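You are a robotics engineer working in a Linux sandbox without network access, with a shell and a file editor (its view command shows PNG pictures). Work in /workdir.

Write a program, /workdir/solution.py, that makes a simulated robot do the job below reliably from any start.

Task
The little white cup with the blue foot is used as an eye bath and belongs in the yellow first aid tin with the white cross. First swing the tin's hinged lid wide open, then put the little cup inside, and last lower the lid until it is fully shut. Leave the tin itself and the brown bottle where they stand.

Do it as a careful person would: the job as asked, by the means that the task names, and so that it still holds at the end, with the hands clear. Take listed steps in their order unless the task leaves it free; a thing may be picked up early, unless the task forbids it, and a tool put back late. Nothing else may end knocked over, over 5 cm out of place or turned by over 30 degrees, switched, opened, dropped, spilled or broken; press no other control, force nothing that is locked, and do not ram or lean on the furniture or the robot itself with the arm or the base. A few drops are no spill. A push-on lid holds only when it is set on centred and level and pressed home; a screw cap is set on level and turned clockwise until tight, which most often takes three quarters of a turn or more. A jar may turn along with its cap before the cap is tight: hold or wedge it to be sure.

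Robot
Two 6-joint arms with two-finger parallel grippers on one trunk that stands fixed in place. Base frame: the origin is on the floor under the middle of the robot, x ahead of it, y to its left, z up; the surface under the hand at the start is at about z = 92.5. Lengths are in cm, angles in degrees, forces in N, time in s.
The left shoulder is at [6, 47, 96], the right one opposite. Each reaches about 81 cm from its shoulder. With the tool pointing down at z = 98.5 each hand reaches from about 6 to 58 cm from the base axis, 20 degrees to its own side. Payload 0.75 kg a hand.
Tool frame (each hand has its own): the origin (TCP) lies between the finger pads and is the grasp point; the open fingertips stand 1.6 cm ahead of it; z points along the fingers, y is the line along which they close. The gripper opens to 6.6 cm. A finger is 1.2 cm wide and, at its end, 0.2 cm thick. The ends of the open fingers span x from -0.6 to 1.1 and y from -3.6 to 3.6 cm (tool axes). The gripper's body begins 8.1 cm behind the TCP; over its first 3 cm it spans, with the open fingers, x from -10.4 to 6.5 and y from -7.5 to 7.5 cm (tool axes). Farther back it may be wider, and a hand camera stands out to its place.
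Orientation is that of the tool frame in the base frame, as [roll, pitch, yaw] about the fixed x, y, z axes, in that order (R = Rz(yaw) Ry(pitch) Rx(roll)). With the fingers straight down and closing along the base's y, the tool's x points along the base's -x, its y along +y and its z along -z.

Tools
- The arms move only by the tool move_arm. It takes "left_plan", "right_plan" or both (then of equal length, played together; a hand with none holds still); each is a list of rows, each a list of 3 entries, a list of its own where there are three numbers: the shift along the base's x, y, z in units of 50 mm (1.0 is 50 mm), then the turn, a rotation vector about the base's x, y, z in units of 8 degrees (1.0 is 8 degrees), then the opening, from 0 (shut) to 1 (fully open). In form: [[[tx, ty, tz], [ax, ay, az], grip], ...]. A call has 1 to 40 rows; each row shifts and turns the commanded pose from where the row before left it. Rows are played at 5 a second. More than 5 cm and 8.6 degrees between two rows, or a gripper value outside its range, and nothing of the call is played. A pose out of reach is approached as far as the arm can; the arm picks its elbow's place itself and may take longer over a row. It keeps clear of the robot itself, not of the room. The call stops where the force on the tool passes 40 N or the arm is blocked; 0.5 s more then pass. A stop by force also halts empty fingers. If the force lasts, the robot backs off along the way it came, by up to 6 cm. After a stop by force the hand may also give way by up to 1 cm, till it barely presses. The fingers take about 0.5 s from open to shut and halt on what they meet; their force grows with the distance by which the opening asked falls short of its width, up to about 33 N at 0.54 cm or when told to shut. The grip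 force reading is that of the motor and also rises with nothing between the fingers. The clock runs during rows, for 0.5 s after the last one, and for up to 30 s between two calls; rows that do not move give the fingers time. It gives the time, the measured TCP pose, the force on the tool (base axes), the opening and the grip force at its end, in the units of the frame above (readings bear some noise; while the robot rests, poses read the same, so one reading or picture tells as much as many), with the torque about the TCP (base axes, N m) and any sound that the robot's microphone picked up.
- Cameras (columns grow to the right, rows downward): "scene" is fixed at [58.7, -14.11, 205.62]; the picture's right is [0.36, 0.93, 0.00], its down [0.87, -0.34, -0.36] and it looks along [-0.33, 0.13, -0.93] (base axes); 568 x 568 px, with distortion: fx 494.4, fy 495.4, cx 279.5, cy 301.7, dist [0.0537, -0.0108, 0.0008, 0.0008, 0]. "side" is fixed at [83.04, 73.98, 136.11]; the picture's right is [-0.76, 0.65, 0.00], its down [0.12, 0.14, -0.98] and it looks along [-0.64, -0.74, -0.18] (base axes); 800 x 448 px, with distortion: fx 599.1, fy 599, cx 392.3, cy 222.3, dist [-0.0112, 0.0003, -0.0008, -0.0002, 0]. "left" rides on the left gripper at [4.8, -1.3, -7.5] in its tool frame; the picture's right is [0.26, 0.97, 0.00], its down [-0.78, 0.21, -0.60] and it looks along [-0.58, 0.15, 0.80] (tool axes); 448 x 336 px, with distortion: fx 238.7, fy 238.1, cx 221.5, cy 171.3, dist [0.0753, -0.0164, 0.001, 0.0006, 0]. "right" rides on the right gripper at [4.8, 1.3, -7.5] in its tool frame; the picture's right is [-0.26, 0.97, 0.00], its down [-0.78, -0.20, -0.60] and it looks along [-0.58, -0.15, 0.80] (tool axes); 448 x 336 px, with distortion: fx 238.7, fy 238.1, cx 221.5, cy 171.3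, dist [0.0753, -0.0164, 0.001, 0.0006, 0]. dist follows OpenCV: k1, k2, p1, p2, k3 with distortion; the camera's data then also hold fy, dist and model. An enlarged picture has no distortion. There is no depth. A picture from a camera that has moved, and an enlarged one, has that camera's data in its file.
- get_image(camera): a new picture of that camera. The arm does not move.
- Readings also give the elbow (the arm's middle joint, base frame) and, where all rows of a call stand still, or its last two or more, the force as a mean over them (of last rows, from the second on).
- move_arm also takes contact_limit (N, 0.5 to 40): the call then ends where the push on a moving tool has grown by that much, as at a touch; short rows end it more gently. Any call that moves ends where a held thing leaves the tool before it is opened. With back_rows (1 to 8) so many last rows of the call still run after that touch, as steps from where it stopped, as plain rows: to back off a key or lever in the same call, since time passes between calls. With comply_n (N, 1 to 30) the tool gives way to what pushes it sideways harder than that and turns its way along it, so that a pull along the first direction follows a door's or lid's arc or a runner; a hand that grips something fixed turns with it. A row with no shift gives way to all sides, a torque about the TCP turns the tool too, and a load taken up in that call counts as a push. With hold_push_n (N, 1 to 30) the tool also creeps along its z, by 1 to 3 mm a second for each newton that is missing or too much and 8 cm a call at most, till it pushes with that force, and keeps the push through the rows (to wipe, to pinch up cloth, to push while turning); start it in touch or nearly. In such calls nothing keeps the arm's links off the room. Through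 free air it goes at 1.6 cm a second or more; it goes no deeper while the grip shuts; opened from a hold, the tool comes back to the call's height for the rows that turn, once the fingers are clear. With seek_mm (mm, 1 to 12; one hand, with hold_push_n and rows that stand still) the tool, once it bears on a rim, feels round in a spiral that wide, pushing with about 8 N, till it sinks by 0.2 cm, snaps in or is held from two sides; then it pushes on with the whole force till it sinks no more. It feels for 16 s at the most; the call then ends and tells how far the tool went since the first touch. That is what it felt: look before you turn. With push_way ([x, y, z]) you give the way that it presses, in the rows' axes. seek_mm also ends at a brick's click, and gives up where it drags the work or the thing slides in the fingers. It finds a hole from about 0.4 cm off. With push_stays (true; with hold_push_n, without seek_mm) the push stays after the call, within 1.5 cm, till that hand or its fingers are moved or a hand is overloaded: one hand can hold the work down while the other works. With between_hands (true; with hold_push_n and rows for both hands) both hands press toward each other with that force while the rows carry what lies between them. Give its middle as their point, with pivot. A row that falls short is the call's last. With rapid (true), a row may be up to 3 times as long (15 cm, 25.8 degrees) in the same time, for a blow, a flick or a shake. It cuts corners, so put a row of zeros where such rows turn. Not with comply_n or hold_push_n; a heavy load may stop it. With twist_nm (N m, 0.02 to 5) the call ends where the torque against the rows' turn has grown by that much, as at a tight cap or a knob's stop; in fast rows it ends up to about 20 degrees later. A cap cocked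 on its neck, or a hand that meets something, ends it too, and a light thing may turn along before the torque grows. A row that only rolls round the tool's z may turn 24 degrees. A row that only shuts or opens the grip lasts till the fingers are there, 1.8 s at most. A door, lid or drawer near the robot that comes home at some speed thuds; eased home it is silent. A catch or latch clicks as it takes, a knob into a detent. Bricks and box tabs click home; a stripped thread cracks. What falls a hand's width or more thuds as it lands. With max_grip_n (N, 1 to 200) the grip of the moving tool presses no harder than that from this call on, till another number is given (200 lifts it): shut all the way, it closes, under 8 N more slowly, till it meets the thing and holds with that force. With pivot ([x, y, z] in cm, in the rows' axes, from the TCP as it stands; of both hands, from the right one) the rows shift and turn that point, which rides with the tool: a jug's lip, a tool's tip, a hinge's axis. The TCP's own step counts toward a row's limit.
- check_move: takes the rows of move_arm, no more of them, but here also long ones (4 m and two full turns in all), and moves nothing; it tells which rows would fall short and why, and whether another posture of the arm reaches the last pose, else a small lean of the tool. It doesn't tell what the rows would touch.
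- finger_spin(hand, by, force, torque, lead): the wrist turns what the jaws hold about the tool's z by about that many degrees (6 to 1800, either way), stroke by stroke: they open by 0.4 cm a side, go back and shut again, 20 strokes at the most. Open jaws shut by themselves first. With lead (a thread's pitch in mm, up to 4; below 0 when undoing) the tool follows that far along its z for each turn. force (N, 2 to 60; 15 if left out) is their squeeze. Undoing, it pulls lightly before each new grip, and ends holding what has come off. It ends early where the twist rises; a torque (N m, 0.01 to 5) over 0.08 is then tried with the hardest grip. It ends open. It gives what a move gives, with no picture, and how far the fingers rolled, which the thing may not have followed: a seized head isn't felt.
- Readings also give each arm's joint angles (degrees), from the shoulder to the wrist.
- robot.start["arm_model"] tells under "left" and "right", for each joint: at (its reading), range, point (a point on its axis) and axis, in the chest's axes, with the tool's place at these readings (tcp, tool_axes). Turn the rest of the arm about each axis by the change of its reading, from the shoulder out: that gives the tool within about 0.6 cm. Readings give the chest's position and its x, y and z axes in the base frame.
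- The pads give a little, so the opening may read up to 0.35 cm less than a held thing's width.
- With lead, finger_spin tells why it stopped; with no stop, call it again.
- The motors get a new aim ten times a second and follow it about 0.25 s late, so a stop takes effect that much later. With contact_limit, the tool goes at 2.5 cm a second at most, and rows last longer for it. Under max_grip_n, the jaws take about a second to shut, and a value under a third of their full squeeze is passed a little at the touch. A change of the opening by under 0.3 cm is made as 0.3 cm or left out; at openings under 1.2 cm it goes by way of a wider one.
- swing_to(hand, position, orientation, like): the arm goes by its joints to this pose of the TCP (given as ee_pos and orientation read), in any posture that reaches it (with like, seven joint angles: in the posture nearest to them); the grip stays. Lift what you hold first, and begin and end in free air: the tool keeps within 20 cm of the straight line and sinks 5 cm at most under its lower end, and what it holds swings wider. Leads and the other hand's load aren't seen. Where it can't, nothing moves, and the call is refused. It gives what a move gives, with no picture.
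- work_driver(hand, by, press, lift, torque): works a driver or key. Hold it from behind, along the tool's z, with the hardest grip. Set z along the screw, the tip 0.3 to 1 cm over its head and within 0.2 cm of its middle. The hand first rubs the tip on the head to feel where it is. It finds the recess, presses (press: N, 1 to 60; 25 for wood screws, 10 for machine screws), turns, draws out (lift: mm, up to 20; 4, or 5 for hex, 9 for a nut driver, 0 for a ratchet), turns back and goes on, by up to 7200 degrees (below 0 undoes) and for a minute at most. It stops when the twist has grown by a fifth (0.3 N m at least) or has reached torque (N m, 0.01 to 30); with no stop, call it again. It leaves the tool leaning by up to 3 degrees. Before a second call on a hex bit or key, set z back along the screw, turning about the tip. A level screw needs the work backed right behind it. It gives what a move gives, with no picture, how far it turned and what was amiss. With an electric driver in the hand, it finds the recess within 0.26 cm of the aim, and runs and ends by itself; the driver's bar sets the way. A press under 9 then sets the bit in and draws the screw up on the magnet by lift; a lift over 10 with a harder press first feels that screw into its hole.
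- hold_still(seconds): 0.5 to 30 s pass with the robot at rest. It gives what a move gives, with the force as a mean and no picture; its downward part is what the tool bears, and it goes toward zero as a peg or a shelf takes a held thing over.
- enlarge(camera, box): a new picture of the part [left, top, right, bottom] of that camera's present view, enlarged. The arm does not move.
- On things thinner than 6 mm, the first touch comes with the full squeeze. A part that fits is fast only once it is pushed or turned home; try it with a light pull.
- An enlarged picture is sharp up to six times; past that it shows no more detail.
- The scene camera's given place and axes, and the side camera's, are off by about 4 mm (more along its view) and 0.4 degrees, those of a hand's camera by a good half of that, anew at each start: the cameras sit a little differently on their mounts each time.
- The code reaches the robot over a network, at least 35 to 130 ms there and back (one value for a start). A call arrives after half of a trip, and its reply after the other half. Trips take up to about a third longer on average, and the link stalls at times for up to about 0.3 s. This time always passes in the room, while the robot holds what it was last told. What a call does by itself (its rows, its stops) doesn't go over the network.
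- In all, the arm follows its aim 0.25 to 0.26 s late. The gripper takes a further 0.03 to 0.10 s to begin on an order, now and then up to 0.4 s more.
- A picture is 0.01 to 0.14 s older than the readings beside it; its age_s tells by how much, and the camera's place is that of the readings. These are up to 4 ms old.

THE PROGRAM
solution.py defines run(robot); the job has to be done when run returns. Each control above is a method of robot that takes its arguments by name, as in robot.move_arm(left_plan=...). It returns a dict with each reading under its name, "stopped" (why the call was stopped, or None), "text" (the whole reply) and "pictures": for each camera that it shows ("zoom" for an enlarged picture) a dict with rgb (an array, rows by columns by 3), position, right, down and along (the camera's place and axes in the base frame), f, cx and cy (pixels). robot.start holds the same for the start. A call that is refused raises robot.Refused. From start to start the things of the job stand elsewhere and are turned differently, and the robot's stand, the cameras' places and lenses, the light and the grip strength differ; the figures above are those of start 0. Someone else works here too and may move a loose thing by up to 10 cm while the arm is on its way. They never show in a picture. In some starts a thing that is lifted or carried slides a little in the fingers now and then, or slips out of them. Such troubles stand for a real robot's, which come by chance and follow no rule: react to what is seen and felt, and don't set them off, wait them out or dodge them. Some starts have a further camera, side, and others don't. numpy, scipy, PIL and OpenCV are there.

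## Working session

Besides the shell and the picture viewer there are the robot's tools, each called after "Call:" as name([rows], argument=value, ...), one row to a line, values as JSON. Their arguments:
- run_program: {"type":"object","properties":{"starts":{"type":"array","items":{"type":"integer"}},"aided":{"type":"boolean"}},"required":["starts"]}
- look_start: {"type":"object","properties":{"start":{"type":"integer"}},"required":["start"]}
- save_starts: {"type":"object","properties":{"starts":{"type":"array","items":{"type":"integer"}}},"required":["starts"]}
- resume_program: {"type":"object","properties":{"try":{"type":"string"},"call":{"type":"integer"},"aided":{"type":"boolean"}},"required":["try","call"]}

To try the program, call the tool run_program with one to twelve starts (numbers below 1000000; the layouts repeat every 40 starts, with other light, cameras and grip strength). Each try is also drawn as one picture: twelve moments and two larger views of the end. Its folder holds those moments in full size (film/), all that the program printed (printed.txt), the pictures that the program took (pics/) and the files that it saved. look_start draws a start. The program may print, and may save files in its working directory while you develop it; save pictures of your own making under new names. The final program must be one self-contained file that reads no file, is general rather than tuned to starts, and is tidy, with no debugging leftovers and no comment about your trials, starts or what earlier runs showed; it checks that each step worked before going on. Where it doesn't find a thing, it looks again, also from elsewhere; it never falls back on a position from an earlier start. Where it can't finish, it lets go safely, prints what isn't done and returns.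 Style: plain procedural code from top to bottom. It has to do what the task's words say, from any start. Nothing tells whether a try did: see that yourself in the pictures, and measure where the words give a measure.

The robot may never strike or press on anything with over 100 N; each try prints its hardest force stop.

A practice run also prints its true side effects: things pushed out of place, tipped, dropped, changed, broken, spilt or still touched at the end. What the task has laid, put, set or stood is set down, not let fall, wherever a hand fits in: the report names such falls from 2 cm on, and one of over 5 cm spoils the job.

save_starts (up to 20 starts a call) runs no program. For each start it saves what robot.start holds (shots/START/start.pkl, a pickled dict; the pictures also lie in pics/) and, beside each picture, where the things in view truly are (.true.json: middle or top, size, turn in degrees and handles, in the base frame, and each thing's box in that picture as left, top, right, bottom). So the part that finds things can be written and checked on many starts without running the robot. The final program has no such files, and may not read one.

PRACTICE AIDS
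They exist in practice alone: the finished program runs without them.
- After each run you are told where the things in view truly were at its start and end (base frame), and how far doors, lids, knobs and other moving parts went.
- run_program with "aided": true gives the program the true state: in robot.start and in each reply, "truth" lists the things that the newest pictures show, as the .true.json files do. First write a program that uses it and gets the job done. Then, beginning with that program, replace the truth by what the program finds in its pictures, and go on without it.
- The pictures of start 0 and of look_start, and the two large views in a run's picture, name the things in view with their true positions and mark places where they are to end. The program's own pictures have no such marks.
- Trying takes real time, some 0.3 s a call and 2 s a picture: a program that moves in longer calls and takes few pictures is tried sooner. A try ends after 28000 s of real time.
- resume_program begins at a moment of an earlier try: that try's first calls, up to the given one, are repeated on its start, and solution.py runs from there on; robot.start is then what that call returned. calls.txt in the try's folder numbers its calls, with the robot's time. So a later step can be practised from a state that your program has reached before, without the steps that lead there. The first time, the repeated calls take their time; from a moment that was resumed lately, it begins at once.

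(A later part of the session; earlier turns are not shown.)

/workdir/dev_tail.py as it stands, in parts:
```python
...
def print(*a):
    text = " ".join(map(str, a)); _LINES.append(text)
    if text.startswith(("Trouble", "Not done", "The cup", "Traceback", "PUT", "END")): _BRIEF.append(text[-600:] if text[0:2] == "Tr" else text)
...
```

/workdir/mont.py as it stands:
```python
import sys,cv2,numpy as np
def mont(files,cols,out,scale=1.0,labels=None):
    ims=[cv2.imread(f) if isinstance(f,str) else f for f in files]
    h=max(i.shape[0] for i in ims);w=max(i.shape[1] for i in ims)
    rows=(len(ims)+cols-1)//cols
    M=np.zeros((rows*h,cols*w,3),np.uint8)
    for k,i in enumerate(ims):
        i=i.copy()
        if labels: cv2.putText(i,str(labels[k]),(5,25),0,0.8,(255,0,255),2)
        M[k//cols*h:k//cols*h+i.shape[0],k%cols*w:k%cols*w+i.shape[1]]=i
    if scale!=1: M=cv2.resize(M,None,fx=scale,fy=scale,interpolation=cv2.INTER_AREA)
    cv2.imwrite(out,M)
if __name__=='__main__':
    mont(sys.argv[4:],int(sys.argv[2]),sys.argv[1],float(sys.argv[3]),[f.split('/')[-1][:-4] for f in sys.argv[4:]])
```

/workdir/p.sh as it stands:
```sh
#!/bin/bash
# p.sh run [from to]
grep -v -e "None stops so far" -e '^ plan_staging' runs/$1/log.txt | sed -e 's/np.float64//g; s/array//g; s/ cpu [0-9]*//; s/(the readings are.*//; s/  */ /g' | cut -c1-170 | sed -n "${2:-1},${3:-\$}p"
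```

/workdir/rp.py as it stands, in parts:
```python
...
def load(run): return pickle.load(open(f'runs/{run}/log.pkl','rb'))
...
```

Call:
run_program(starts=[51,129,133,142,146,148,151,152,154,158,159,147], aided=true)

```text
start 51: the program ran to its end; ended at 308 s after 217 calls; force stops 7, the hardest at 40 N; side effects: none; picture: runs/022_start51/film.png
truly, at the start (base frame, cm): first aid tin lid middle [42.6, 12.7, 107.8], turned to -0.0 degrees (shut 0.0, open 100.0); egg cup middle [45.7, -13.6, 95.1], turned -177.0 degrees; first aid tin middle [42.7, 12.6, 99.5], turned -158.0 degrees
truly, at the end (base frame, cm): first aid tin lid middle [42.8, 12.6, 107.8], turned to -0.0 degrees (shut 0.0, open 100.0); egg cup middle [36.5, 10.1, 102.5], turned -171.0 degrees; first aid tin middle [42.8, 12.4, 99.5], turned -158.0 degrees; bandage roll middle [42.8, 12.4, 96.4]; bandage roll middle [49.3, 15.0, 96.4]; bandage roll middle [36.3, 9.9, 96.4]
truly, parts that move: first aid tin lid turns from 0 (shut) to 100 (open) degrees: -0 at the start, -0 to 98.6 on the way, -0 at the end; dishwasher power button slides from 0 (shut) to 2 (open) mm: -0 at the start, -0 to -0 on the way, -0 at the end; dishwasher program dial turns from 0 (shut) to 240 (open) degrees: 0 at the start, 0 to 0 on the way, 0 at the end; toaster lever slides from 0 (shut) to 72 (open) mm: -0 at the start, -0 to -0 on the way, -0 at the end; dishwasher start button slides from 0 (shut) to 2 (open) mm: -0 at the start, -0 to -0 on the way, -0 at the end
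PUT right w0.6 p40 s-3 c4.2 cup z 103.2 tilt 6 off [0.2 0.5] roll tilts [None, None, None] -> cup z 102.5 tilt 1 off [0.2 0.2] roll tilts [None, None, None]
The cup is in the tin and the lid is shut.
END t=308.3 calls 217 cpu 89

start 129: the program ran to its end; ended at 370 s after 220 calls; force stops 0; side effects: none; picture: runs/022_start129/film.png
truly, at the start (base frame, cm): first aid tin lid middle [52.2, 7.3, 107.8], turned to -0.0 degrees (shut 0.0, open 100.0); egg cup middle [40.1, -15.8, 95.1], turned -14.0 degrees; first aid tin middle [52.2, 7.4, 99.5], turned 19.0 degrees; medicine bottle middle [51.9, -15.0, 101.0], turned -90.0 degrees
truly, at the end (base frame, cm): first aid tin lid middle [51.9, 7.8, 107.8], turned to -0.0 degrees (shut 0.0, open 100.0); egg cup middle [52.2, 7.9, 102.5], turned 25.0 degrees; first aid tin middle [51.9, 7.9, 99.5], turned 16.0 degrees; medicine bottle middle [51.9, -15.0, 101.0], turned -90.0 degrees
truly, parts that move: first aid tin lid turns from 0 (shut) to 100 (open) degrees: -0 at the start, -0 to 98.1 on the way, -0 at the end; toaster lever slides from 0 (shut) to 72 (open) mm: -0 at the start, -0 to -0 on the way, -0 at the end
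Trouble: the cup isn't where it was seen
PUT right w0.6 p131 s-13 c2.7 cup z 102.5 tilt 9 off [ 0.  -0.2] roll tilts [None, None, None] -> cup z 102.5 tilt 2 off [ 0.1 -0.2] roll tilts [None, None, None]
The cup is in the tin and the lid is shut.
END t=370.4 calls 220 cpu 114

start 133: the program ran to its end; ended at 592 s after 314 calls; force stops 0; side effects: none; picture: runs/022_start133/film.png
truly, at the start (base frame, cm): first aid tin lid middle [39.7, 4.2, 107.8], turned to -0.0 degrees (shut 0.0, open 100.0); egg cup middle [33.4, -15.1, 95.1], turned 146.0 degrees; first aid tin middle [39.6, 4.1, 99.5], turned 125.0 degrees; medicine bottle middle [44.3, -20.0, 101.0], turned -90.0 degrees; toaster lever middle [71.0, -38.9, 104.7], slid to -0.0 (shut 0.0, open 7.2); glass carafe middle [70.0, -60.0, 106.0], turned -90.0 degrees
truly, at the end (base frame, cm): first aid tin lid middle [39.6, 4.1, 107.8], turned to -0.0 degrees (shut 0.0, open 100.0); egg cup middle [42.1, 5.3, 95.5], turned 16.0 degrees; first aid tin middle [39.5, 4.0, 99.5], turned 125.0 degrees; medicine bottle middle [44.3, -20.0, 101.0], turned -90.0 degrees; bandage roll middle [35.4, 9.8, 96.4]; toaster lever middle [71.0, -38.9, 104.7], slid to -0.0 (shut 0.0, open 7.2); glass carafe middle [70.0, -60.0, 106.0], turned -90.0 degrees
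truly, parts that move: first aid tin lid turns from 0 (shut) to 100 (open) degrees: -0 at the start, -0 to 100 on the way, -0 at the end; toaster lever slides from 0 (shut) to 72 (open) mm: -0 at the start, -0 to -0 on the way, -0 at the end; toaster cancel button slides from 0 (shut) to 2 (open) mm: -0 at the start, -0 to -0 on the way, -0 at the end; toaster browning dial turns from 0 (shut) to 250 (open) degrees: 100 at the start, 100 to 100 on the way, 100 at the end
Trouble: the cup slipped out of the fingers
Trouble: the cup isn't where it was seen
Trouble: the hand camera doesn't show the tin where it was seen
PUT right w0.6 p40 s8 c8.1 cup z 105.8 tilt 7 off [-0.1  0.7] roll tilts [None, None, None] -> cup z 95.5 tilt 0 off [3.8 2.5] roll tilts [None, None, None]
The cup is in the tin and the lid is shut.
END t=591.8 calls 314 cpu 222

start 142: the program ran to its end; ended at 320 s after 221 calls; force stops 0; side effects: none; picture: runs/022_start142/film.png
truly, at the start (base frame, cm): first aid tin lid middle [44.2, -8.6, 107.8], turned to -0.0 degrees (shut 0.0, open 100.0); egg cup middle [38.0, -35.2, 95.1], turned -90.0 degrees; first aid tin middle [44.1, -8.5, 99.5], turned 36.0 degrees; medicine bottle middle [52.0, -38.2, 101.0], turned -90.0 degrees; toaster lever middle [71.0, -38.9, 104.7], slid to -0.0 (shut 0.0, open 7.2); glass carafe middle [70.0, -60.0, 106.0], turned -90.0 degrees
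truly, at the end (base frame, cm): first aid tin lid middle [43.9, -8.3, 107.8], turned to -0.0 degrees (shut 0.0, open 100.0); egg cup middle [43.8, -8.1, 102.5], turned 55.0 degrees; first aid tin middle [43.8, -8.2, 99.5], turned 35.0 degrees; medicine bottle middle [52.0, -38.2, 101.0], turned -90.0 degrees; bandage roll middle [38.1, -12.2, 96.4]; toaster lever middle [71.0, -38.9, 104.7], slid to -0.0 (shut 0.0, open 7.2); glass carafe middle [70.0, -60.0, 106.0], turned -90.0 degrees
truly, parts that move: first aid tin lid turns from 0 (shut) to 100 (open) degrees: -0 at the start, -0 to 98.3 on the way, -0 at the end; toaster lever slides from 0 (shut) to 72 (open) mm: -0 at the start, -0 to -0 on the way, -0 at the end; toaster browning dial turns from 0 (shut) to 250 (open) degrees: 100 at the start, 100 to 100 on the way, 100 at the end
PUT right w0.6 p110 s-8 c0.0 cup z 102.3 tilt 2 off [0.  0.1] roll tilts [None, None, None] -> cup z 102.5 tilt 0 off [0.  0.1] roll tilts [None, None, None]
The cup is in the tin and the lid is shut.
END t=320.3 calls 221 cpu 72

start 146: the program ran to its end; ended at 439 s after 296 calls; force stops 0; side effects: none; picture: runs/022_start146/film.png
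truly, at the start (base frame, cm): first aid tin lid middle [47.1, 12.8, 107.8], turned to -0.0 degrees (shut 0.0, open 100.0); egg cup middle [35.3, -26.9, 95.1], turned 109.0 degrees; first aid tin middle [47.2, 12.9, 99.5], turned -22.0 degrees; medicine bottle middle [57.0, -25.3, 101.0], turned -90.0 degrees
truly, at the end (base frame, cm): first aid tin lid middle [47.2, 12.9, 107.8], turned to -0.0 degrees (shut 0.0, open 100.0); egg cup middle [47.5, 13.1, 102.5], turned 0.0 degrees; first aid tin middle [47.2, 13.1, 99.5], turned -22.0 degrees; medicine bottle middle [57.0, -25.3, 101.0], turned -90.0 degrees; bandage roll middle [40.8, 15.7, 96.4]; bandage roll middle [47.2, 13.1, 96.4]
truly, parts that move: first aid tin lid turns from 0 (shut) to 100 (open) degrees: -0 at the start, -0 to 98.2 on the way, -0 at the end
PUT right w4.7 p100 s-0 c0.9 cup z 97.8 tilt 1 off [ -8.1 -17.4] roll tilts [None, None, None] -> cup z 95.1 tilt 0 off [ -8.1 -17.3] roll tilts [None, None, None]
PUT left w0.6 p121 s-13 c0.0 cup z 102.3 tilt 6 off [0. 0.] roll tilts [None, None, None] -> cup z 102.4 tilt 4 off [ 0.2 -0.2] roll tilts [None, None, None]
The cup is in the tin and the lid is shut.
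END t=438.6 calls 296 cpu 120

start 148: the program ran to its end; ended at 478 s after 315 calls; force stops 0; side effects: none; picture: runs/022_start148/film.png
truly, at the start (base frame, cm): first aid tin lid middle [35.8, 8.9, 107.8], turned to -0.0 degrees (shut 0.0, open 100.0); egg cup middle [48.0, -14.8, 95.1], turned -113.0 degrees; first aid tin middle [35.9, 8.9, 99.5], turned -94.0 degrees
truly, at the end (base frame, cm): first aid tin lid middle [36.0, 9.0, 107.8], turned to -0.0 degrees (shut 0.0, open 100.0); egg cup middle [36.4, 8.9, 102.5], turned -61.0 degrees; first aid tin middle [36.1, 9.0, 99.5], turned -93.0 degrees; bandage roll middle [36.5, 16.0, 96.4]; bandage roll middle [36.1, 9.2, 96.4]
truly, parts that move: first aid tin lid turns from 0 (shut) to 100 (open) degrees: -0 at the start, -0 to 99.3 on the way, -0 at the end; toaster lever slides from 0 (shut) to 72 (open) mm: -0 at the start, -0 to -0 on the way, -0 at the end; dishwasher program dial turns from 0 (shut) to 240 (open) degrees: 0 at the start, 0 to 0 on the way, 0 at the end
PUT right w0.6 p126 s13 c0.1 cup z 102.0 tilt 3 off [0.3 0. ] roll tilts [None, None, None] -> cup z 102.5 tilt 1 off [ 0.2 -0.2] roll tilts [None, None, None]
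The cup is in the tin and the lid is shut.
END t=478.4 calls 315 cpu 93

start 151: the program ran to its end; ended at 529 s after 366 calls; force stops 0; side effects: none; picture: runs/022_start151/film.png
truly, at the start (base frame, cm): first aid tin lid middle [53.0, 13.3, 107.8], turned to -0.0 degrees (shut 0.0, open 100.0); egg cup middle [49.2, -23.2, 95.1], turned -101.0 degrees; first aid tin middle [53.0, 13.4, 99.5], turned -10.0 degrees; toaster lever middle [71.0, -43.9, 104.7], slid to -0.0 (shut 0.0, open 7.2); toaster middle [71.0, -40.8, 101.5], turned 0.0 degrees
truly, at the end (base frame, cm): first aid tin lid middle [52.9, 13.4, 107.8], turned to -0.0 degrees (shut 0.0, open 100.0); egg cup middle [53.3, 13.6, 102.5], turned 87.0 degrees; first aid tin middle [52.9, 13.5, 99.5], turned -10.0 degrees; bandage roll middle [46.0, 14.7, 96.4]; toaster lever middle [71.0, -43.9, 104.7], slid to -0.0 (shut 0.0, open 7.2); toaster middle [71.0, -40.8, 101.5], turned 0.0 degrees
truly, parts that move: first aid tin lid turns from 0 (shut) to 100 (open) degrees: -0 at the start, -0 to 100 on the way, -0 at the end; toaster lever slides from 0 (shut) to 72 (open) mm: -0 at the start, -0 to -0 on the way, -0 at the end
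Trouble: the fingertip missed the lid's lip
PUT right w4.7 p90 s-0 c1.1 cup z 95.2 tilt 1 off [-14.  -25.8] roll tilts [None, None, None] -> cup z 95.1 tilt 0 off [-14.1 -25.8] roll tilts [None, None, None]
PUT left w0.6 p126 s-13 c0.3 cup z 102.3 tilt 4 off [0.1 0. ] roll tilts [None, None, None] -> cup z 102.5 tilt 2 off [ 0.2 -0.1] roll tilts [None, None, None]
The cup is in the tin and the lid is shut.
END t=529.1 calls 366 cpu 136

start 152: the program ran to its end; ended at 324 s after 222 calls; force stops 0; side effects: none; picture: runs/022_start152/film.png
truly, at the start (base frame, cm): first aid tin lid middle [49.4, 4.0, 107.8], turned to -0.0 degrees (shut 0.0, open 100.0); egg cup middle [61.5, -19.8, 95.1], turned 82.0 degrees; first aid tin middle [49.5, 3.9, 99.5], turned -154.0 degrees; medicine bottle middle [62.0, -28.2, 101.0], turned -90.0 degrees
truly, at the end (base frame, cm): first aid tin lid middle [49.6, 3.8, 107.8], turned to -0.0 degrees (shut 0.0, open 100.0); egg cup middle [43.6, 0.8, 102.5], turned 94.0 degrees; first aid tin middle [49.6, 3.6, 99.5], turned -154.0 degrees; medicine bottle middle [62.0, -28.2, 101.0], turned -90.0 degrees
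truly, parts that move: first aid tin lid turns from 0 (shut) to 100 (open) degrees: -0 at the start, -0 to 100 on the way, -0 at the end; dishwasher program dial turns from 0 (shut) to 240 (open) degrees: 0 at the start, 0 to 0 on the way, 0 at the end; dishwasher power button slides from 0 (shut) to 2 (open) mm: -0 at the start, -0 to -0 on the way, -0 at the end
PUT right w0.6 p40 s-3 c2.7 cup z 102.5 tilt 6 off [0.3 0.3] roll tilts [None, None, None] -> cup z 102.5 tilt 1 off [0.2 0.2] roll tilts [None, None, None]
The cup is in the tin and the lid is shut.
END t=324.4 calls 222 cpu 90

start 154: the program ran to its end; ended at 365 s after 252 calls; force stops 0; side effects: none; picture: runs/022_start154/film.png
truly, at the start (base frame, cm): first aid tin lid middle [50.3, 6.1, 107.8], turned to -0.0 degrees (shut 0.0, open 100.0); egg cup middle [44.8, -15.8, 95.1], turned 29.0 degrees; first aid tin middle [50.3, 6.2, 99.5], turned -2.0 degrees
truly, at the end (base frame, cm): first aid tin lid middle [50.3, 6.3, 107.8], turned to -0.0 degrees (shut 0.0, open 100.0); egg cup middle [43.5, 7.1, 102.5], turned 48.0 degrees; first aid tin middle [50.3, 6.5, 99.5], turned -3.0 degrees
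truly, parts that move: first aid tin lid turns from 0 (shut) to 100 (open) degrees: -0 at the start, -0 to 100 on the way, -0 at the end; toaster lever slides from 0 (shut) to 72 (open) mm: -0 at the start, -0 to -0 on the way, -0 at the end
Trouble: the cup isn't where it was seen
PUT right w0.6 p45 s-3 c1.6 cup z 102.2 tilt 2 off [0.1 0.4] roll tilts [None, None, None] -> cup z 102.5 tilt 1 off [0.2 0.2] roll tilts [None, None, None]
The cup is in the tin and the lid is shut.
END t=364.7 calls 252 cpu 111

start 158: the program ran to its end; ended at 524 s after 312 calls; force stops 0; side effects: none; picture: runs/022_start158/film.png
truly, at the start (base frame, cm): first aid tin lid middle [48.7, 2.1, 107.8], turned to -0.0 degrees (shut 0.0, open 100.0); egg cup middle [47.2, -28.0, 95.1], turned -81.0 degrees; first aid tin middle [48.8, 2.0, 99.5], turned -126.0 degrees; medicine bottle middle [62.0, -35.6, 101.0], turned -90.0 degrees
truly, at the end (base frame, cm): first aid tin lid middle [49.0, 1.8, 107.8], turned to -0.0 degrees (shut 0.0, open 100.0); egg cup middle [55.1, 6.7, 95.0], turned 147.0 degrees; first aid tin middle [49.1, 1.8, 99.5], turned -125.0 degrees; medicine bottle middle [62.0, -35.6, 101.0], turned -90.0 degrees
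truly, parts that move: first aid tin lid turns from 0 (shut) to 100 (open) degrees: -0 at the start, -0 to 99.7 on the way, -0 at the end; dishwasher program dial turns from 0 (shut) to 240 (open) degrees: 0 at the start, 0 to 0 on the way, 0 at the end; toaster lever slides from 0 (shut) to 72 (open) mm: -0 at the start, -0 to -0 on the way, -0 at the end
PUT right w0.6 p131 s13 c0.7 cup z 102.6 tilt 7 off [0.7 0.4] roll tilts [None, None, None] -> cup z 102.5 tilt 0 off [0.9 0.6] roll tilts [None, None, None]
The cup is in the tin and the lid is shut.
END t=524.0 calls 312 cpu 94

start 159: the program ran to its end; ended at 583 s after 368 calls; force stops 0; side effects: none; picture: runs/022_start159/film.png
truly, at the start (base frame, cm): first aid tin lid middle [43.4, -0.4, 107.8], turned to -0.0 degrees (shut 0.0, open 100.0); egg cup middle [38.0, -31.5, 95.1], turned -90.0 degrees; first aid tin middle [43.3, -0.5, 99.5], turned 136.0 degrees; medicine bottle middle [52.0, -34.5, 101.0], turned -90.0 degrees; glass carafe middle [70.0, -55.0, 106.0], turned -90.0 degrees; toaster cancel button middle [68.0, -42.5, 96.1], slid to -0.0 (shut 0.0, open 0.2); toaster lever middle [71.0, -33.9, 104.7], slid to -0.0 (shut 0.0, open 7.2)
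truly, at the end (base frame, cm): first aid tin lid middle [42.8, -1.0, 107.8], turned to -0.0 degrees (shut 0.0, open 100.0); egg cup middle [45.3, -7.2, 95.5], turned 84.0 degrees; first aid tin middle [42.7, -1.2, 99.5], turned 139.0 degrees; medicine bottle middle [52.0, -34.5, 101.0], turned -90.0 degrees; glass carafe middle [70.0, -55.0, 106.0], turned -90.0 degrees; toaster cancel button middle [68.0, -42.5, 96.1], slid to -0.0 (shut 0.0, open 0.2); toaster lever middle [71.0, -33.9, 104.7], slid to -0.0 (shut 0.0, open 7.2)
truly, parts that move: first aid tin lid turns from 0 (shut) to 100 (open) degrees: -0 at the start, -0 to 99.8 on the way, -0 at the end; toaster cancel button slides from 0 (shut) to 2 (open) mm: -0 at the start, -0 to -0 on the way, -0 at the end; toaster lever slides from 0 (shut) to 72 (open) mm: -0 at the start, -0 to -0 on the way, -0 at the end; toaster browning dial turns from 0 (shut) to 250 (open) degrees: 100 at the start, 100 to 100 on the way, 100 at the end
PUT right w4.7 p35 s-0 c1.1 cup z 95.2 tilt 4 off [-4.4 12.5] roll tilts [None, None, None] -> cup z 95.1 tilt 0 off [-4.3 12.4] roll tilts [None, None, None]
PUT left w0.6 p126 s13 c0.0 cup z 104.7 tilt 11 off [ 0.  -0.4] roll tilts [None, None, None] -> cup z 95.5 tilt 0 off [-2.9 -3.2] roll tilts [None, None, None]
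The cup is in the tin and the lid is shut.
END t=583.1 calls 368 cpu 129

start 147: the program ran to its end; ended at 355 s after 237 calls; force stops 0; side effects: none; picture: runs/022_start147/film.png
truly, at the start (base frame, cm): first aid tin lid middle [38.9, 6.9, 107.8], turned to -0.0 degrees (shut 0.0, open 100.0); egg cup middle [47.6, -19.5, 95.1], turned -108.0 degrees; first aid tin middle [39.0, 7.0, 99.5], turned -66.0 degrees; medicine bottle middle [52.0, -28.3, 101.0], turned -90.0 degrees; toaster lever middle [71.0, -38.9, 104.7], slid to -0.0 (shut 0.0, open 7.2); glass carafe middle [70.0, -60.0, 106.0], turned -90.0 degrees
truly, at the end (base frame, cm): first aid tin lid middle [39.2, 7.1, 107.8], turned to -0.0 degrees (shut 0.0, open 100.0); egg cup middle [39.7, 7.4, 102.5], turned -12.0 degrees; first aid tin middle [39.3, 7.1, 99.5], turned -66.0 degrees; medicine bottle middle [52.0, -28.3, 101.0], turned -90.0 degrees; bandage roll middle [36.5, 13.6, 96.4]; toaster lever middle [71.0, -38.9, 104.7], slid to -0.0 (shut 0.0, open 7.2); glass carafe middle [70.0, -60.0, 106.0], turned -90.0 degrees
truly, parts that move: first aid tin lid turns from 0 (shut) to 100 (open) degrees: -0 at the start, -0 to 100 on the way, -0 at the end; toaster lever slides from 0 (shut) to 72 (open) mm: -0 at the start, -0 to -0 on the way, -0 at the end; dishwasher program dial turns from 0 (shut) to 240 (open) degrees: 0 at the start, 0 to 0 on the way, 0 at the end; kitchen light switch turns from 0 (shut) to 90 (open) degrees: 0 at the start, 0 to 0 on the way, 0 at the end
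PUT right w0.6 p55 s-8 c0.1 cup z 101.8 tilt 2 off [0.1 0.2] roll tilts [None, None, None] -> cup z 102.5 tilt 5 off [-0.1 -0.1] roll tilts [None, None, None]
The cup is in the tin and the lid is shut.
END t=355.0 calls 237 cpu 79
```

```bash
cd /workdir; grep -H "heights\|NOTE" runs/022_*/log.txt | sed 's/runs.022_start//; s/log.txt: *//; s/(the readings.*//' | cut -c1-170 | grep -v "heights \[6\."; cat > tr2.py <<'EOF'
import pickle,numpy as np,sys
np.set_printoptions(suppress=True,precision=2,linewidth=200)
L=pickle.load(open(f'runs/{sys.argv[1]}/log.pkl','rb'))
for kw,r in L['moves']:
    if int(sys.argv[2])<=r['call']<=int(sys.argv[3]):
        (k,rows),=kw.items();h=k[:-5];T=r['truth'] or []
        cup=[(t['centre'],t.get('tilt')) for t in T if t['name']=='egg cup']
        rolls=[(t['centre'],t.get('tilt')) for t in T if t['name']=='bandage roll']
        near=min(rolls,key=lambda t:np.hypot(*np.subtract(t[0],cup[0][0])[:2])) if rolls and cup else ''
        print(r['call'],(np.sum([x[0] for x in rows],axis=0)*5),np.array(r[h+'_ee_pos']),np.round(r[h+'_force']).astype(int),r[h+'_gripper_width'],*cup,near,[t['centre'][:2] for t in T if t['name']=='first aid tin'] if len(sys.argv)>4 else '')
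EOF
for r in 133 146 158 159; do grep -n "^PUT" -A1 runs/022_start$r/log.txt | grep set_gap | cut -c1-60; done
```

```text
129/heights [ 1.04  1.17  0.82 -0.33]
129/NOTE 323.4 None heard: thud #199
133/NOTE 148.6 stopped in row 1 (left hand): the held thing left the tool; the commanded pose is now the measured one stopped in row 1 (left hand): the held thing left th
133/heights [0.9  0.75 0.37 0.22 0.48 0.65 1.62 1.37]
133/NOTE 545.6 None heard: thud #291
142/heights [ 1.64  1.85  2.11  2.57  2.2   2.1   1.47  1.    0.26 -0.41]
146/heights [5.44 5.28 4.97 5.06 5.11 5.5  5.58 5.6 ]
146/heights [ 1.4   1.18  0.9   0.55  0.2  -0.16]
147/heights [ 1.31  0.95  0.39 -0.77]
148/heights [ 1.21  1.17  1.13  0.25 -0.42]
151/heights [5.33 5.01 4.84 4.51 4.26 4.02 3.78 3.62 3.63 3.59 3.58 3.55 3.54 3.5 ]
151/heights [ 1.3   1.27  0.89 -0.2 ]
152/heights [ 1.66  1.9   2.01  2.63  2.57  2.45  2.22  0.37 -0.27]
152/NOTE 276.7 None heard: thud #201
154/heights [ 1.59  1.33 -0.67]
154/NOTE 313.8 None heard: thud #230
158/heights [ 1.    0.33 -0.21]
159/heights [5.61 4.99 4.68 4.43 4.31 4.25 3.98 3.83 3.81 3.77 3.74 3.74 3.74 3.74]
159/heights [1.44 1.41 1.14 1.05 1.06 1.09 1.   1.05 1.12]
51/NOTE 162.9 stopped in row 1 (right hand): the force on the tool passed its limit at 40 N 
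51/heights [1.21 2.26 2.88 2.8  2.12 0.07]
51/NOTE 173.4 stopped in row 2 (right hand): the force on the tool passed its limit at 40 N 
51/NOTE 174.9 stopped in row 1 (right hand): the force on the tool passed its limit at 40 N 
51/NOTE 176.0 stopped in row 1 (right hand): the force on the tool passed its limit at 40 N 
51/NOTE 177.2 stopped in row 1 (right hand): the force on the tool passed its limit at 40 N 
51/NOTE 179.0 stopped in row 1 (right hand): the force on the tool passed its limit at 40 N 
51/NOTE 182.9 stopped in row 1 (right hand): the force on the tool passed its limit at 40 N 
51/NOTE 264.5 None heard: thud #195
159- set_gap t=364.0 #192 +1 cpu 0 1.26
81- set_gap t=178.9 #124 +1 cpu 0 6.1
139- set_gap t=326.9 #223 +1 cpu 0 1.54
94- set_gap t=194.1 #152 +1 cpu 0 1.47
96- set_gap t=225.8 #161 +1 cpu 0 6.53
158- set_gap t=360.6 #262 +1 cpu 0 1.69
```

```bash
cd /workdir && echo 133; python3 tr2.py 022_start133 178 193 | cut -c1-150; echo 146; python3 tr2.py 022_start146 112 124| cut -c1-120; echo 159; python3 tr2.py 022_start159 248 262| cut -c1-150; echo 158; python3 tr2.py 022_start158 143 166| cut -c1-150
```

```text
133
178 [ 0.09  0.26 -1.38] [ 42.13  -2.9  109.05] [15  8  4] 0.17 ([42.9, -1.1, 105.0], 12) ([43.6, -1.7, 96.4], None) 
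179 [-0.22 -0.23  1.89] [ 42.13  -2.9  109.8 ] [ 0  0 -9] 0.17 ([43.0, -1.0, 105.7], 11) ([43.6, -1.7, 96.4], None) 
181 [-0.05  0.17 -0.84] [ 42.03  -2.87 109.46] [33 21  9] 0.17 ([43.0, -1.1, 105.3], 8) ([43.6, -1.7, 96.4], None) 
182 [ 0.05  0.14 -0.5 ] [ 42.12  -2.8  109.05] [32 19  7] 0.14 ([43.1, -1.0, 104.7], 7) ([43.6, -1.7, 96.4], None) 
184 [ 0.15 -0.04 -0.24] [ 42.17  -2.74 108.9 ] [24 16  5] 0.14 ([43.2, -1.0, 104.5], 7) ([43.6, -1.7, 96.4], None) 
185 [ 0.1  -0.1  -0.24] [ 42.22  -2.74 108.52] [32 21  9] 0.14 ([43.3, -0.9, 104.2], 7) ([43.6, -1.7, 96.4], None) 
186 [ 0.05 -0.1  -0.24] [ 42.18  -2.87 108.37] [31 21  8] 0.14 ([43.3, -1.1, 104.0], 6) ([43.6, -1.7, 96.4], None) 
187 [ 0.09  0.03 -0.24] [ 42.15  -2.94 108.63] [-1  1 -4] 0.14 ([43.3, -1.1, 104.3], 6) ([43.6, -1.7, 96.4], None) 
188 [ 0.12  0.1  -0.24] [ 42.15  -2.96 108.8 ] [-4 -3 -5] 0.14 ([43.3, -1.1, 104.5], 7) ([43.6, -1.7, 96.4], None) 
189 [ 0.12  0.12 -0.24] [ 42.13  -3.01 109.77] [-9 -6 -1] 0.14 ([43.3, -1.1, 105.5], 6) ([43.6, -1.7, 96.4], None) 
190 [ 0.14  0.17 -0.24] [ 42.4   -2.86 109.52] [-21 -14  -7] 0.14 ([43.5, -1.1, 105.2], 6) ([43.6, -1.7, 96.4], None) 
191 [0.  0.  0.9] [ 42.39  -2.79 110.21] [-26 -18 -10] 0.14 ([43.5, -1.0, 105.8], 7) ([43.6, -1.7, 96.4], None) 
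192 [0. 0. 0.] [ 42.45  -2.75 109.98] [16 11  8] 1.26 ([42.1, 5.4, 95.5], 0) ([38.3, 2.9, 96.4], None) 
193 [-0.2  -0.2  -0.45] [ 42.47  -2.65 107.72] [31 21  8] 1.26 ([42.1, 5.4, 95.5], 0) ([38.3, 2.9, 96.4], None) 
146
113 [ 0.08  0.02 -1.06] [38.69 -4.36 99.68] [16 21  4] 4.01 ([39.0, -4.4, 97.9], 1) ([47.2, 13.1, 96.4], None) 
114 [ 0.08  0.08 -1.06] [38.79 -4.36 98.67] [16 21  4] 4.01 ([39.2, -4.4, 96.8], 1) ([47.2, 13.1, 96.4], None) 
116 [-0.02  0.06 -0.24] [38.79 -4.32 98.51] [15 19  5] 4.01 ([39.2, -4.3, 96.7], 1) ([47.2, 13.1, 96.4], None) 
117 [-0.02  0.02 -0.24] [38.72 -4.28 98.2 ] [10 13  0] 4.01 ([39.1, -4.3, 96.4], 1) ([47.2, 13.1, 96.4], None) 
118 [ 0.05 -0.02 -0.24] [38.65 -4.36 98.29] [ 1  3 -4] 4.01 ([39.1, -4.4, 96.4], 1) ([47.2, 13.1, 96.4], None) 
119 [ 0.12  0.06 -0.24] [38.68 -4.33 98.34] [ 1  2 -1] 4.01 ([39.1, -4.3, 96.5], 1) ([47.2, 13.1, 96.4], None) 
120 [ 0.09  0.03 -0.24] [38.74 -4.28 98.73] [1 2 1] 4.01 ([39.1, -4.3, 96.9], 1) ([47.2, 13.1, 96.4], None) 
121 [ 0.03 -0.02 -0.24] [38.74 -4.32 98.81] [ -9 -12  -4] 4.01 ([39.1, -4.3, 97.0], 1) ([47.2, 13.1, 96.4], None) 
122 [ 0.03  0.02 -0.24] [38.87 -4.24 98.83] [3 4 6] 4.01 ([39.3, -4.2, 97.0], 1) ([47.2, 13.1, 96.4], None) 
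123 [0.  0.  0.9] [38.78 -4.35 99.6 ] [-13 -18  -7] 4.01 ([39.1, -4.3, 97.8], 1) ([47.2, 13.1, 96.4], None) 
124 [0. 0. 0.] [38.8  -4.34 99.63] [ -8 -11  -3] 6.1 ([39.1, -4.2, 95.1], 0) ([47.2, 13.1, 96.4], None) 
159
248 [ 0.1  -0.04 -1.2 ] [ 40.87  -0.61 108.2 ] [ 20 -20   8] 0.59 ([42.9, -1.6, 106.1], 10) ([42.8, -1.1, 96.4], None) 
250 [-0.04  0.01 -1.11] [ 40.87  -0.56 107.12] [ 18 -20   8] 0.59 ([42.9, -1.6, 105.1], 10) ([42.8, -1.1, 96.4], None) 
251 [-0.07 -0.03 -1.15] [ 40.86  -0.5  105.96] [ 20 -20   6] 0.59 ([42.9, -1.5, 103.9], 10) ([42.8, -1.1, 96.4], None) 
253 [-0.    0.05 -0.24] [ 40.74  -0.45 105.93] [  8 -10   1] 0.59 ([42.7, -1.5, 103.8], 10) ([42.8, -1.1, 96.4], None) 
254 [ 0.12 -0.   -0.24] [ 40.8   -0.44 105.66] [ 19 -21   7] 0.59 ([42.8, -1.5, 103.6], 10) ([42.8, -1.1, 96.4], None) 
255 [ 0.06 -0.01 -0.24] [ 40.83  -0.44 105.57] [ 13 -13   3] 0.59 ([42.8, -1.5, 103.5], 10) ([42.8, -1.1, 96.4], None) 
256 [ 0.03 -0.01 -0.24] [ 40.81  -0.36 105.58] [-3  3 -7] 0.59 ([42.8, -1.4, 103.5], 10) ([42.8, -1.1, 96.4], None) 
257 [ 0.05 -0.09 -0.24] [ 40.95  -0.43 105.61] [ 13 -12   6] 0.59 ([43.0, -1.5, 103.6], 11) ([42.8, -1.1, 96.4], None) 
258 [-0.09 -0.02 -0.24] [ 40.83  -0.36 105.52] [ 6 -4  1] 0.59 ([42.8, -1.4, 103.4], 10) ([42.8, -1.1, 96.4], None) 
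259 [ 0.03 -0.09 -0.24] [ 40.74  -0.43 105.57] [-2  3 -2] 0.59 ([42.8, -1.5, 103.5], 10) ([42.8, -1.1, 96.4], None) 
260 [ 0.12 -0.02 -0.24] [ 40.84  -0.49 105.64] [ 4 -4  4] 0.59 ([42.9, -1.5, 103.6], 11) ([42.8, -1.1, 96.4], None) 
261 [0.  0.  0.9] [ 40.77  -0.42 106.76] [-16  18 -10] 0.59 ([42.8, -1.5, 104.7], 11) ([42.8, -1.1, 96.4], None) 
262 [0. 0. 0.] [ 40.78  -0.45 106.96] [-15  16  -8] 1.69 ([45.4, -7.1, 95.5], 0) ([48.3, -3.9, 96.6], None) 
158
143 [-0.01  0.02 -0.52] [ 48.83   0.23 109.64] [-10 -18  -7] 0.37 ([50.0, 1.8, 106.4], 10) ([49.1, 1.7, 96.4], None) 
145 [-0.    0.18 -1.18] [ 48.85   0.42 108.87] [-10 -14  -4] 0.37 ([50.0, 2.0, 105.6], 10) ([49.1, 1.7, 96.4], None) 
146 [-0.02 -0.01 -0.41] [ 48.73   0.53 108.14] [-17 -26 -13] 0.37 ([49.8, 2.1, 104.8], 9) ([49.1, 1.7, 96.4], None) 
147 [ 0.09  0.06 -0.86] [ 48.83   0.56 107.7 ] [-2  0  4] 0.37 ([49.9, 2.1, 104.4], 8) ([49.1, 1.7, 96.4], None) 
148 [-0.01  0.03 -0.42] [ 48.87   0.61 107.2 ] [ -9 -11  -3] 0.37 ([49.9, 2.2, 103.9], 7) ([49.1, 1.7, 96.4], None) 
150 [-0.2   0.01 -0.24] [ 48.84   0.41 106.53] [6 9 8] 0.37 ([49.8, 1.9, 103.2], 6) ([49.1, 1.7, 96.4], None) 
151 [-0.17  0.21 -0.24] [ 48.76   0.68 105.99] [ 8 14  8] 0.37 ([49.8, 2.2, 102.6], 7) ([49.1, 1.8, 96.4], None) 
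152 [0. 0. 0.] [ 48.73   0.71 105.97] [4 4 3] 1.47 ([50.0, 2.3, 102.5], 0) ([49.1, 1.7, 96.4], None) 
153 [-0.06 -0.06  0.82] [ 48.68   0.75 106.15] [ -9 -17 -10] 1.47 ([50.1, 2.3, 102.5], 1) ([49.1, 1.7, 96.4], None) 
154 [-0.01 -0.1   0.64] [ 48.67   0.65 107.14] [-12 -20 -12] 1.47 ([51.0, 2.8, 102.3], 9) ([49.3, 1.9, 96.4], None) 
155 [-0.07 -0.05  0.47] [ 48.58   0.71 107.58] [ -8 -12  -6] 1.47 ([55.3, 6.6, 95.0], 86) ([50.7, 8.5, 96.4], None) 
156 [-0.05 -0.13  0.76] [ 48.57   0.6  108.14] [-11 -19 -11] 1.47 ([55.1, 6.7, 95.0], 88) ([50.7, 8.5, 96.4], None) 
157 [-0.11 -0.04  0.94] [ 48.58   0.59 108.76] [ -7 -13  -9] 1.47 ([55.1, 6.7, 95.0], 88) ([50.7, 8.5, 96.4], None) 
158 [-0.19 -0.05  1.05] [ 48.36   0.49 110.  ] [-11 -18 -13] 1.47 ([55.1, 6.7, 95.0], 88) ([50.7, 8.5, 96.4], None) 
159 [-0.07  0.02  0.61] [ 48.3    0.43 111.1 ] [-12 -19 -12] 1.47 ([55.1, 6.7, 95.0], 88) ([50.7, 8.5, 96.4], None) 
160 [-0.01  0.08 -0.49] [ 48.24   0.56 110.42] [12 18 10] 1.47 ([55.1, 6.7, 95.0], 88) ([50.7, 8.5, 96.4], None) 
161 [-0.06 -0.08  0.99] [ 48.13   0.55 111.15] [6 7 4] 1.47 ([55.1, 6.7, 95.0], 88) ([50.7, 8.5, 96.4], None) 
162 [-0.05 -0.09  1.06] [ 48.02   0.27 113.25] [ -9 -18  -9] 1.47 ([55.1, 6.7, 95.0], 88) ([50.7, 8.5, 96.4], None) 
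163 [ 0.06  0.19 -1.04] [ 48.07   0.31 112.54] [5 7 9] 1.47 ([55.1, 6.7, 95.0], 88) ([50.7, 8.5, 96.4], None) 
164 [-1.98 -1.34 -0.24] [ 46.38  -0.33 109.98] [16 26 10] 1.47 ([55.1, 6.7, 95.0], 88) ([50.7, 8.5, 96.4], None) 
165 [-0.29 -0.7   2.32] [ 46.    -0.83 112.18] [12 22  8] 1.47 ([55.1, 6.7, 95.0], 88) ([50.7, 8.5, 96.4], None) 
166 [-1.89 -1.54 -0.13] [ 44.3   -2.48 112.47] [14 24 10] 1.47 ([55.1, 6.7, 95.0], 88) ([50.7, 8.5, 96.4], None) 
```

```bash
cd /workdir && ./p.sh 022_start158 | sed -n '/plan_carrying/,/^set_cup_down/p' | grep -v "TRUE egg" | head -40; ls runs/022_start158/*.jpg | sed -n 12,26p | tr '\n' ' '
```

```text
 plan_carrying t=96.0 #84 +0 cost 1.4 right w0.6 p131 s13 spin 110 seats 3 [53.37 7.61 99.9 ]
 travel t=118.3 #86 +2 right off 0.12 at [ 40.86 -24.85 103.99] hpr(-52,48,-160)
 FIT 10 cup [1.5 3.21 1.34 0.09 0.75 0.29] share 0.86 43/53 16/16 sd [0.9 1.2 2.4 0.7 0.7 0.4] #87
 set_gap t=120.8 #88 +1 2.71
 creep t=125.9 #94 +6 off 0.13 at [ 43.52 -25.9 100.68] hpr(-52,48,-160)
 FIT 11 cup [ 1.79 3.96 1.82 -0.19 1.01 0.02] share 0.83 42/53 8/8 sd [0.9 1.1 2.4 0.6 0.6 0.3] #95
 creep t=130.3 #100 +5 off 0.11 at [ 44.96 -27.73 98.07] hpr(-52,48,-160)
 FIT 12 cup [ 1.98 4.17 1.62 -0.38 1.07 -0.06] share 0.78 42/58 11/11 sd [0.8 0.7 2.4 0.5 0.5 0.2] #101
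 creep t=135.6 #107 +6 off 0.19 at [ 44.96 -27.73 98.07] hpr(-52,48,-160)
 set_gap t=137.3 #108 +1 0.48
 creep t=140.1 #111 +3 off 0.08 at [ 44.96 -27.73 103.07] hpr(-52,48,-160)
 FIT 13 grip [ 0.18 0.83 0.06 -0.09 -0.04] share 1.00 32/32 0/0 sd [3.7 2.4 0.2 0.2 0.3] #112
 creep t=142.4 #113 +1 off 0.13 at [ 44.99 -27.77 104.06] hpr(-52,48,-160)
pick_cup t=142.4 #113 +25 
 plan_lowering t=142.4 #113 +0 cost 0.3 [ 1. 184.95 -0.06 0.15 0.13 9.97 -0.5 -0.38] foot [ 49.29 1.93 100.04]
 travel t=157.5 #116 +3 right off 0.09 at [ 43.17 -7.59 124.12] hpr(17,39,-165)
 FIT 14 grip [ 9.6 0.09 0.06 0.11 -0.14] share 1.00 32/32 0/0 sd [3.6 2.2 0.2 0.2 0.3] #117
 FIT 15 tin [-0.37 2.06 1.23 -0.09 0.57 -0.48 98.51] share 0.83 73/88 0/0 sd [0.9 1.2 0.6 0.5 0.6 0.6 0.9] #117
 creep t=165.8 #125 +8 off 0.37 at [ 45.02 -4.31 119.51] hpr(17,39,-165)
 FIT 16 grip [-2.31 0.06 0.02 0.01 0.1 ] share 1.00 32/32 0/0 sd [3.7 2.2 0.2 0.2 0.3] #126
 FIT 17 tin [-0.24 2.4 0.79 -0.37 0.8 -0.54 98.61] share 0.52 38/73 0/0 sd [0.9 0.8 0.8 0.4 0.6 0.6 0.9] #126
 creep t=169.7 #130 +4 off 0.14 at [ 47.29 -0.71 114.92] hpr(17,39,-165)
 FIT 18 grip [-0.04 0.04 0. 0. -0. ] share 1.00 32/32 0/0 sd [0.5 0.4 0. 0. 0. ] #131
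 FIT 19 tin [-0.17 2.5 0.43 -0.5 0.89 -0.57 98.59] share 0.91 47/50 0/0 sd [1.1 0.8 0.7 0.4 0.6 0.6 0.9] #131
 plan_lowering t=169.7 #131 +0 cost 0.7 [ 0.99 -176.31 -4.3 0.63 0.18 5.92 -0.34 -0.24] foot [ 49.29 1.93 100.24]
 creep t=178.6 #136 +5 off 0.56 at [ 48.05 -0.58 114.18] hpr(15,40,-165)
 FIT 20 grip [-1.8 0.45 0.05 0.01 0.01] share 0.94 32/34 0/0 sd [3.7 2.4 0.2 0.2 0.3] #144
 FIT 21 tin [ 0.11 2.92 0.24 -0.8 1.01 -0.58 98.63] share 0.85 44/54 0/0 sd [1.4 0.8 0.9 0.4 0.7 0.6 1. ] #144
 FIT 22 grip [-0.45 0.27 -0.07 -0.03 0.08] share 0.84 25/32 0/0 sd [4. 2.5 0.2 0.2 0.3] #149
 FIT 23 tin [ 0.66 3.06 0.48 -1.15 1.17 -0.33 98.61] share 1.00 33/33 0/0 sd [1.4 0.9 0.9 0.4 0.7 0.6 1. ] #149
 heights [ 1. 0.33 -0.21]
PUT right w0.6 p131 s13 c0.7 cup z 102.6 tilt 7 off [0.7 0.4] roll tilts [None, None, None] -> cup z 102.5 tilt 0 off [0.9 0.6] roll tilts [None, None, None]
 set_gap t=194.1 #152 +1 1.47
 creep t=204.0 #163 +11 off 0.36 at [ 48.47 -0.44 111.83] hpr(15,45,-165)
 creep t=208.5 #166 +3 off 0.48 at [ 44.5 -3.27 111.67] hpr(15,44,-165)
set_cup_down t=208.5 #166 +48 
runs/022_start158/fit12_cup.jpg runs/022_start158/fit13_grip.jpg runs/022_start158/fit14_grip.jpg runs/022_start158/fit15_tin.jpg runs/022_start158/fit16_grip.jpg runs/022_start158/fit17_tin.jpg runs/022_start158/fit18_grip.jpg runs/022_start158/fit19_tin.jpg runs/022_start158/fit20_grip.jpg runs/022_start158/fit21_tin.jpg runs/022_start158/fit22_grip.jpg runs/022_start158/fit23_tin.jpg runs/022_start158/fit24_find.jpg runs/022_start158/fit25_tin.jpg runs/022_start158/fit26_tin.jpg 
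```

```bash
cd /workdir && R=runs/022_start158; python3 mont.py v/m.png 3 1.15 $R/fit15_tin.jpg $R/fit17_tin.jpg $R/fit19_tin.jpg $R/fit21_tin.jpg $R/fit23_tin.jpg $R/fit22_grip.jpg
```

```text
(no output)
```

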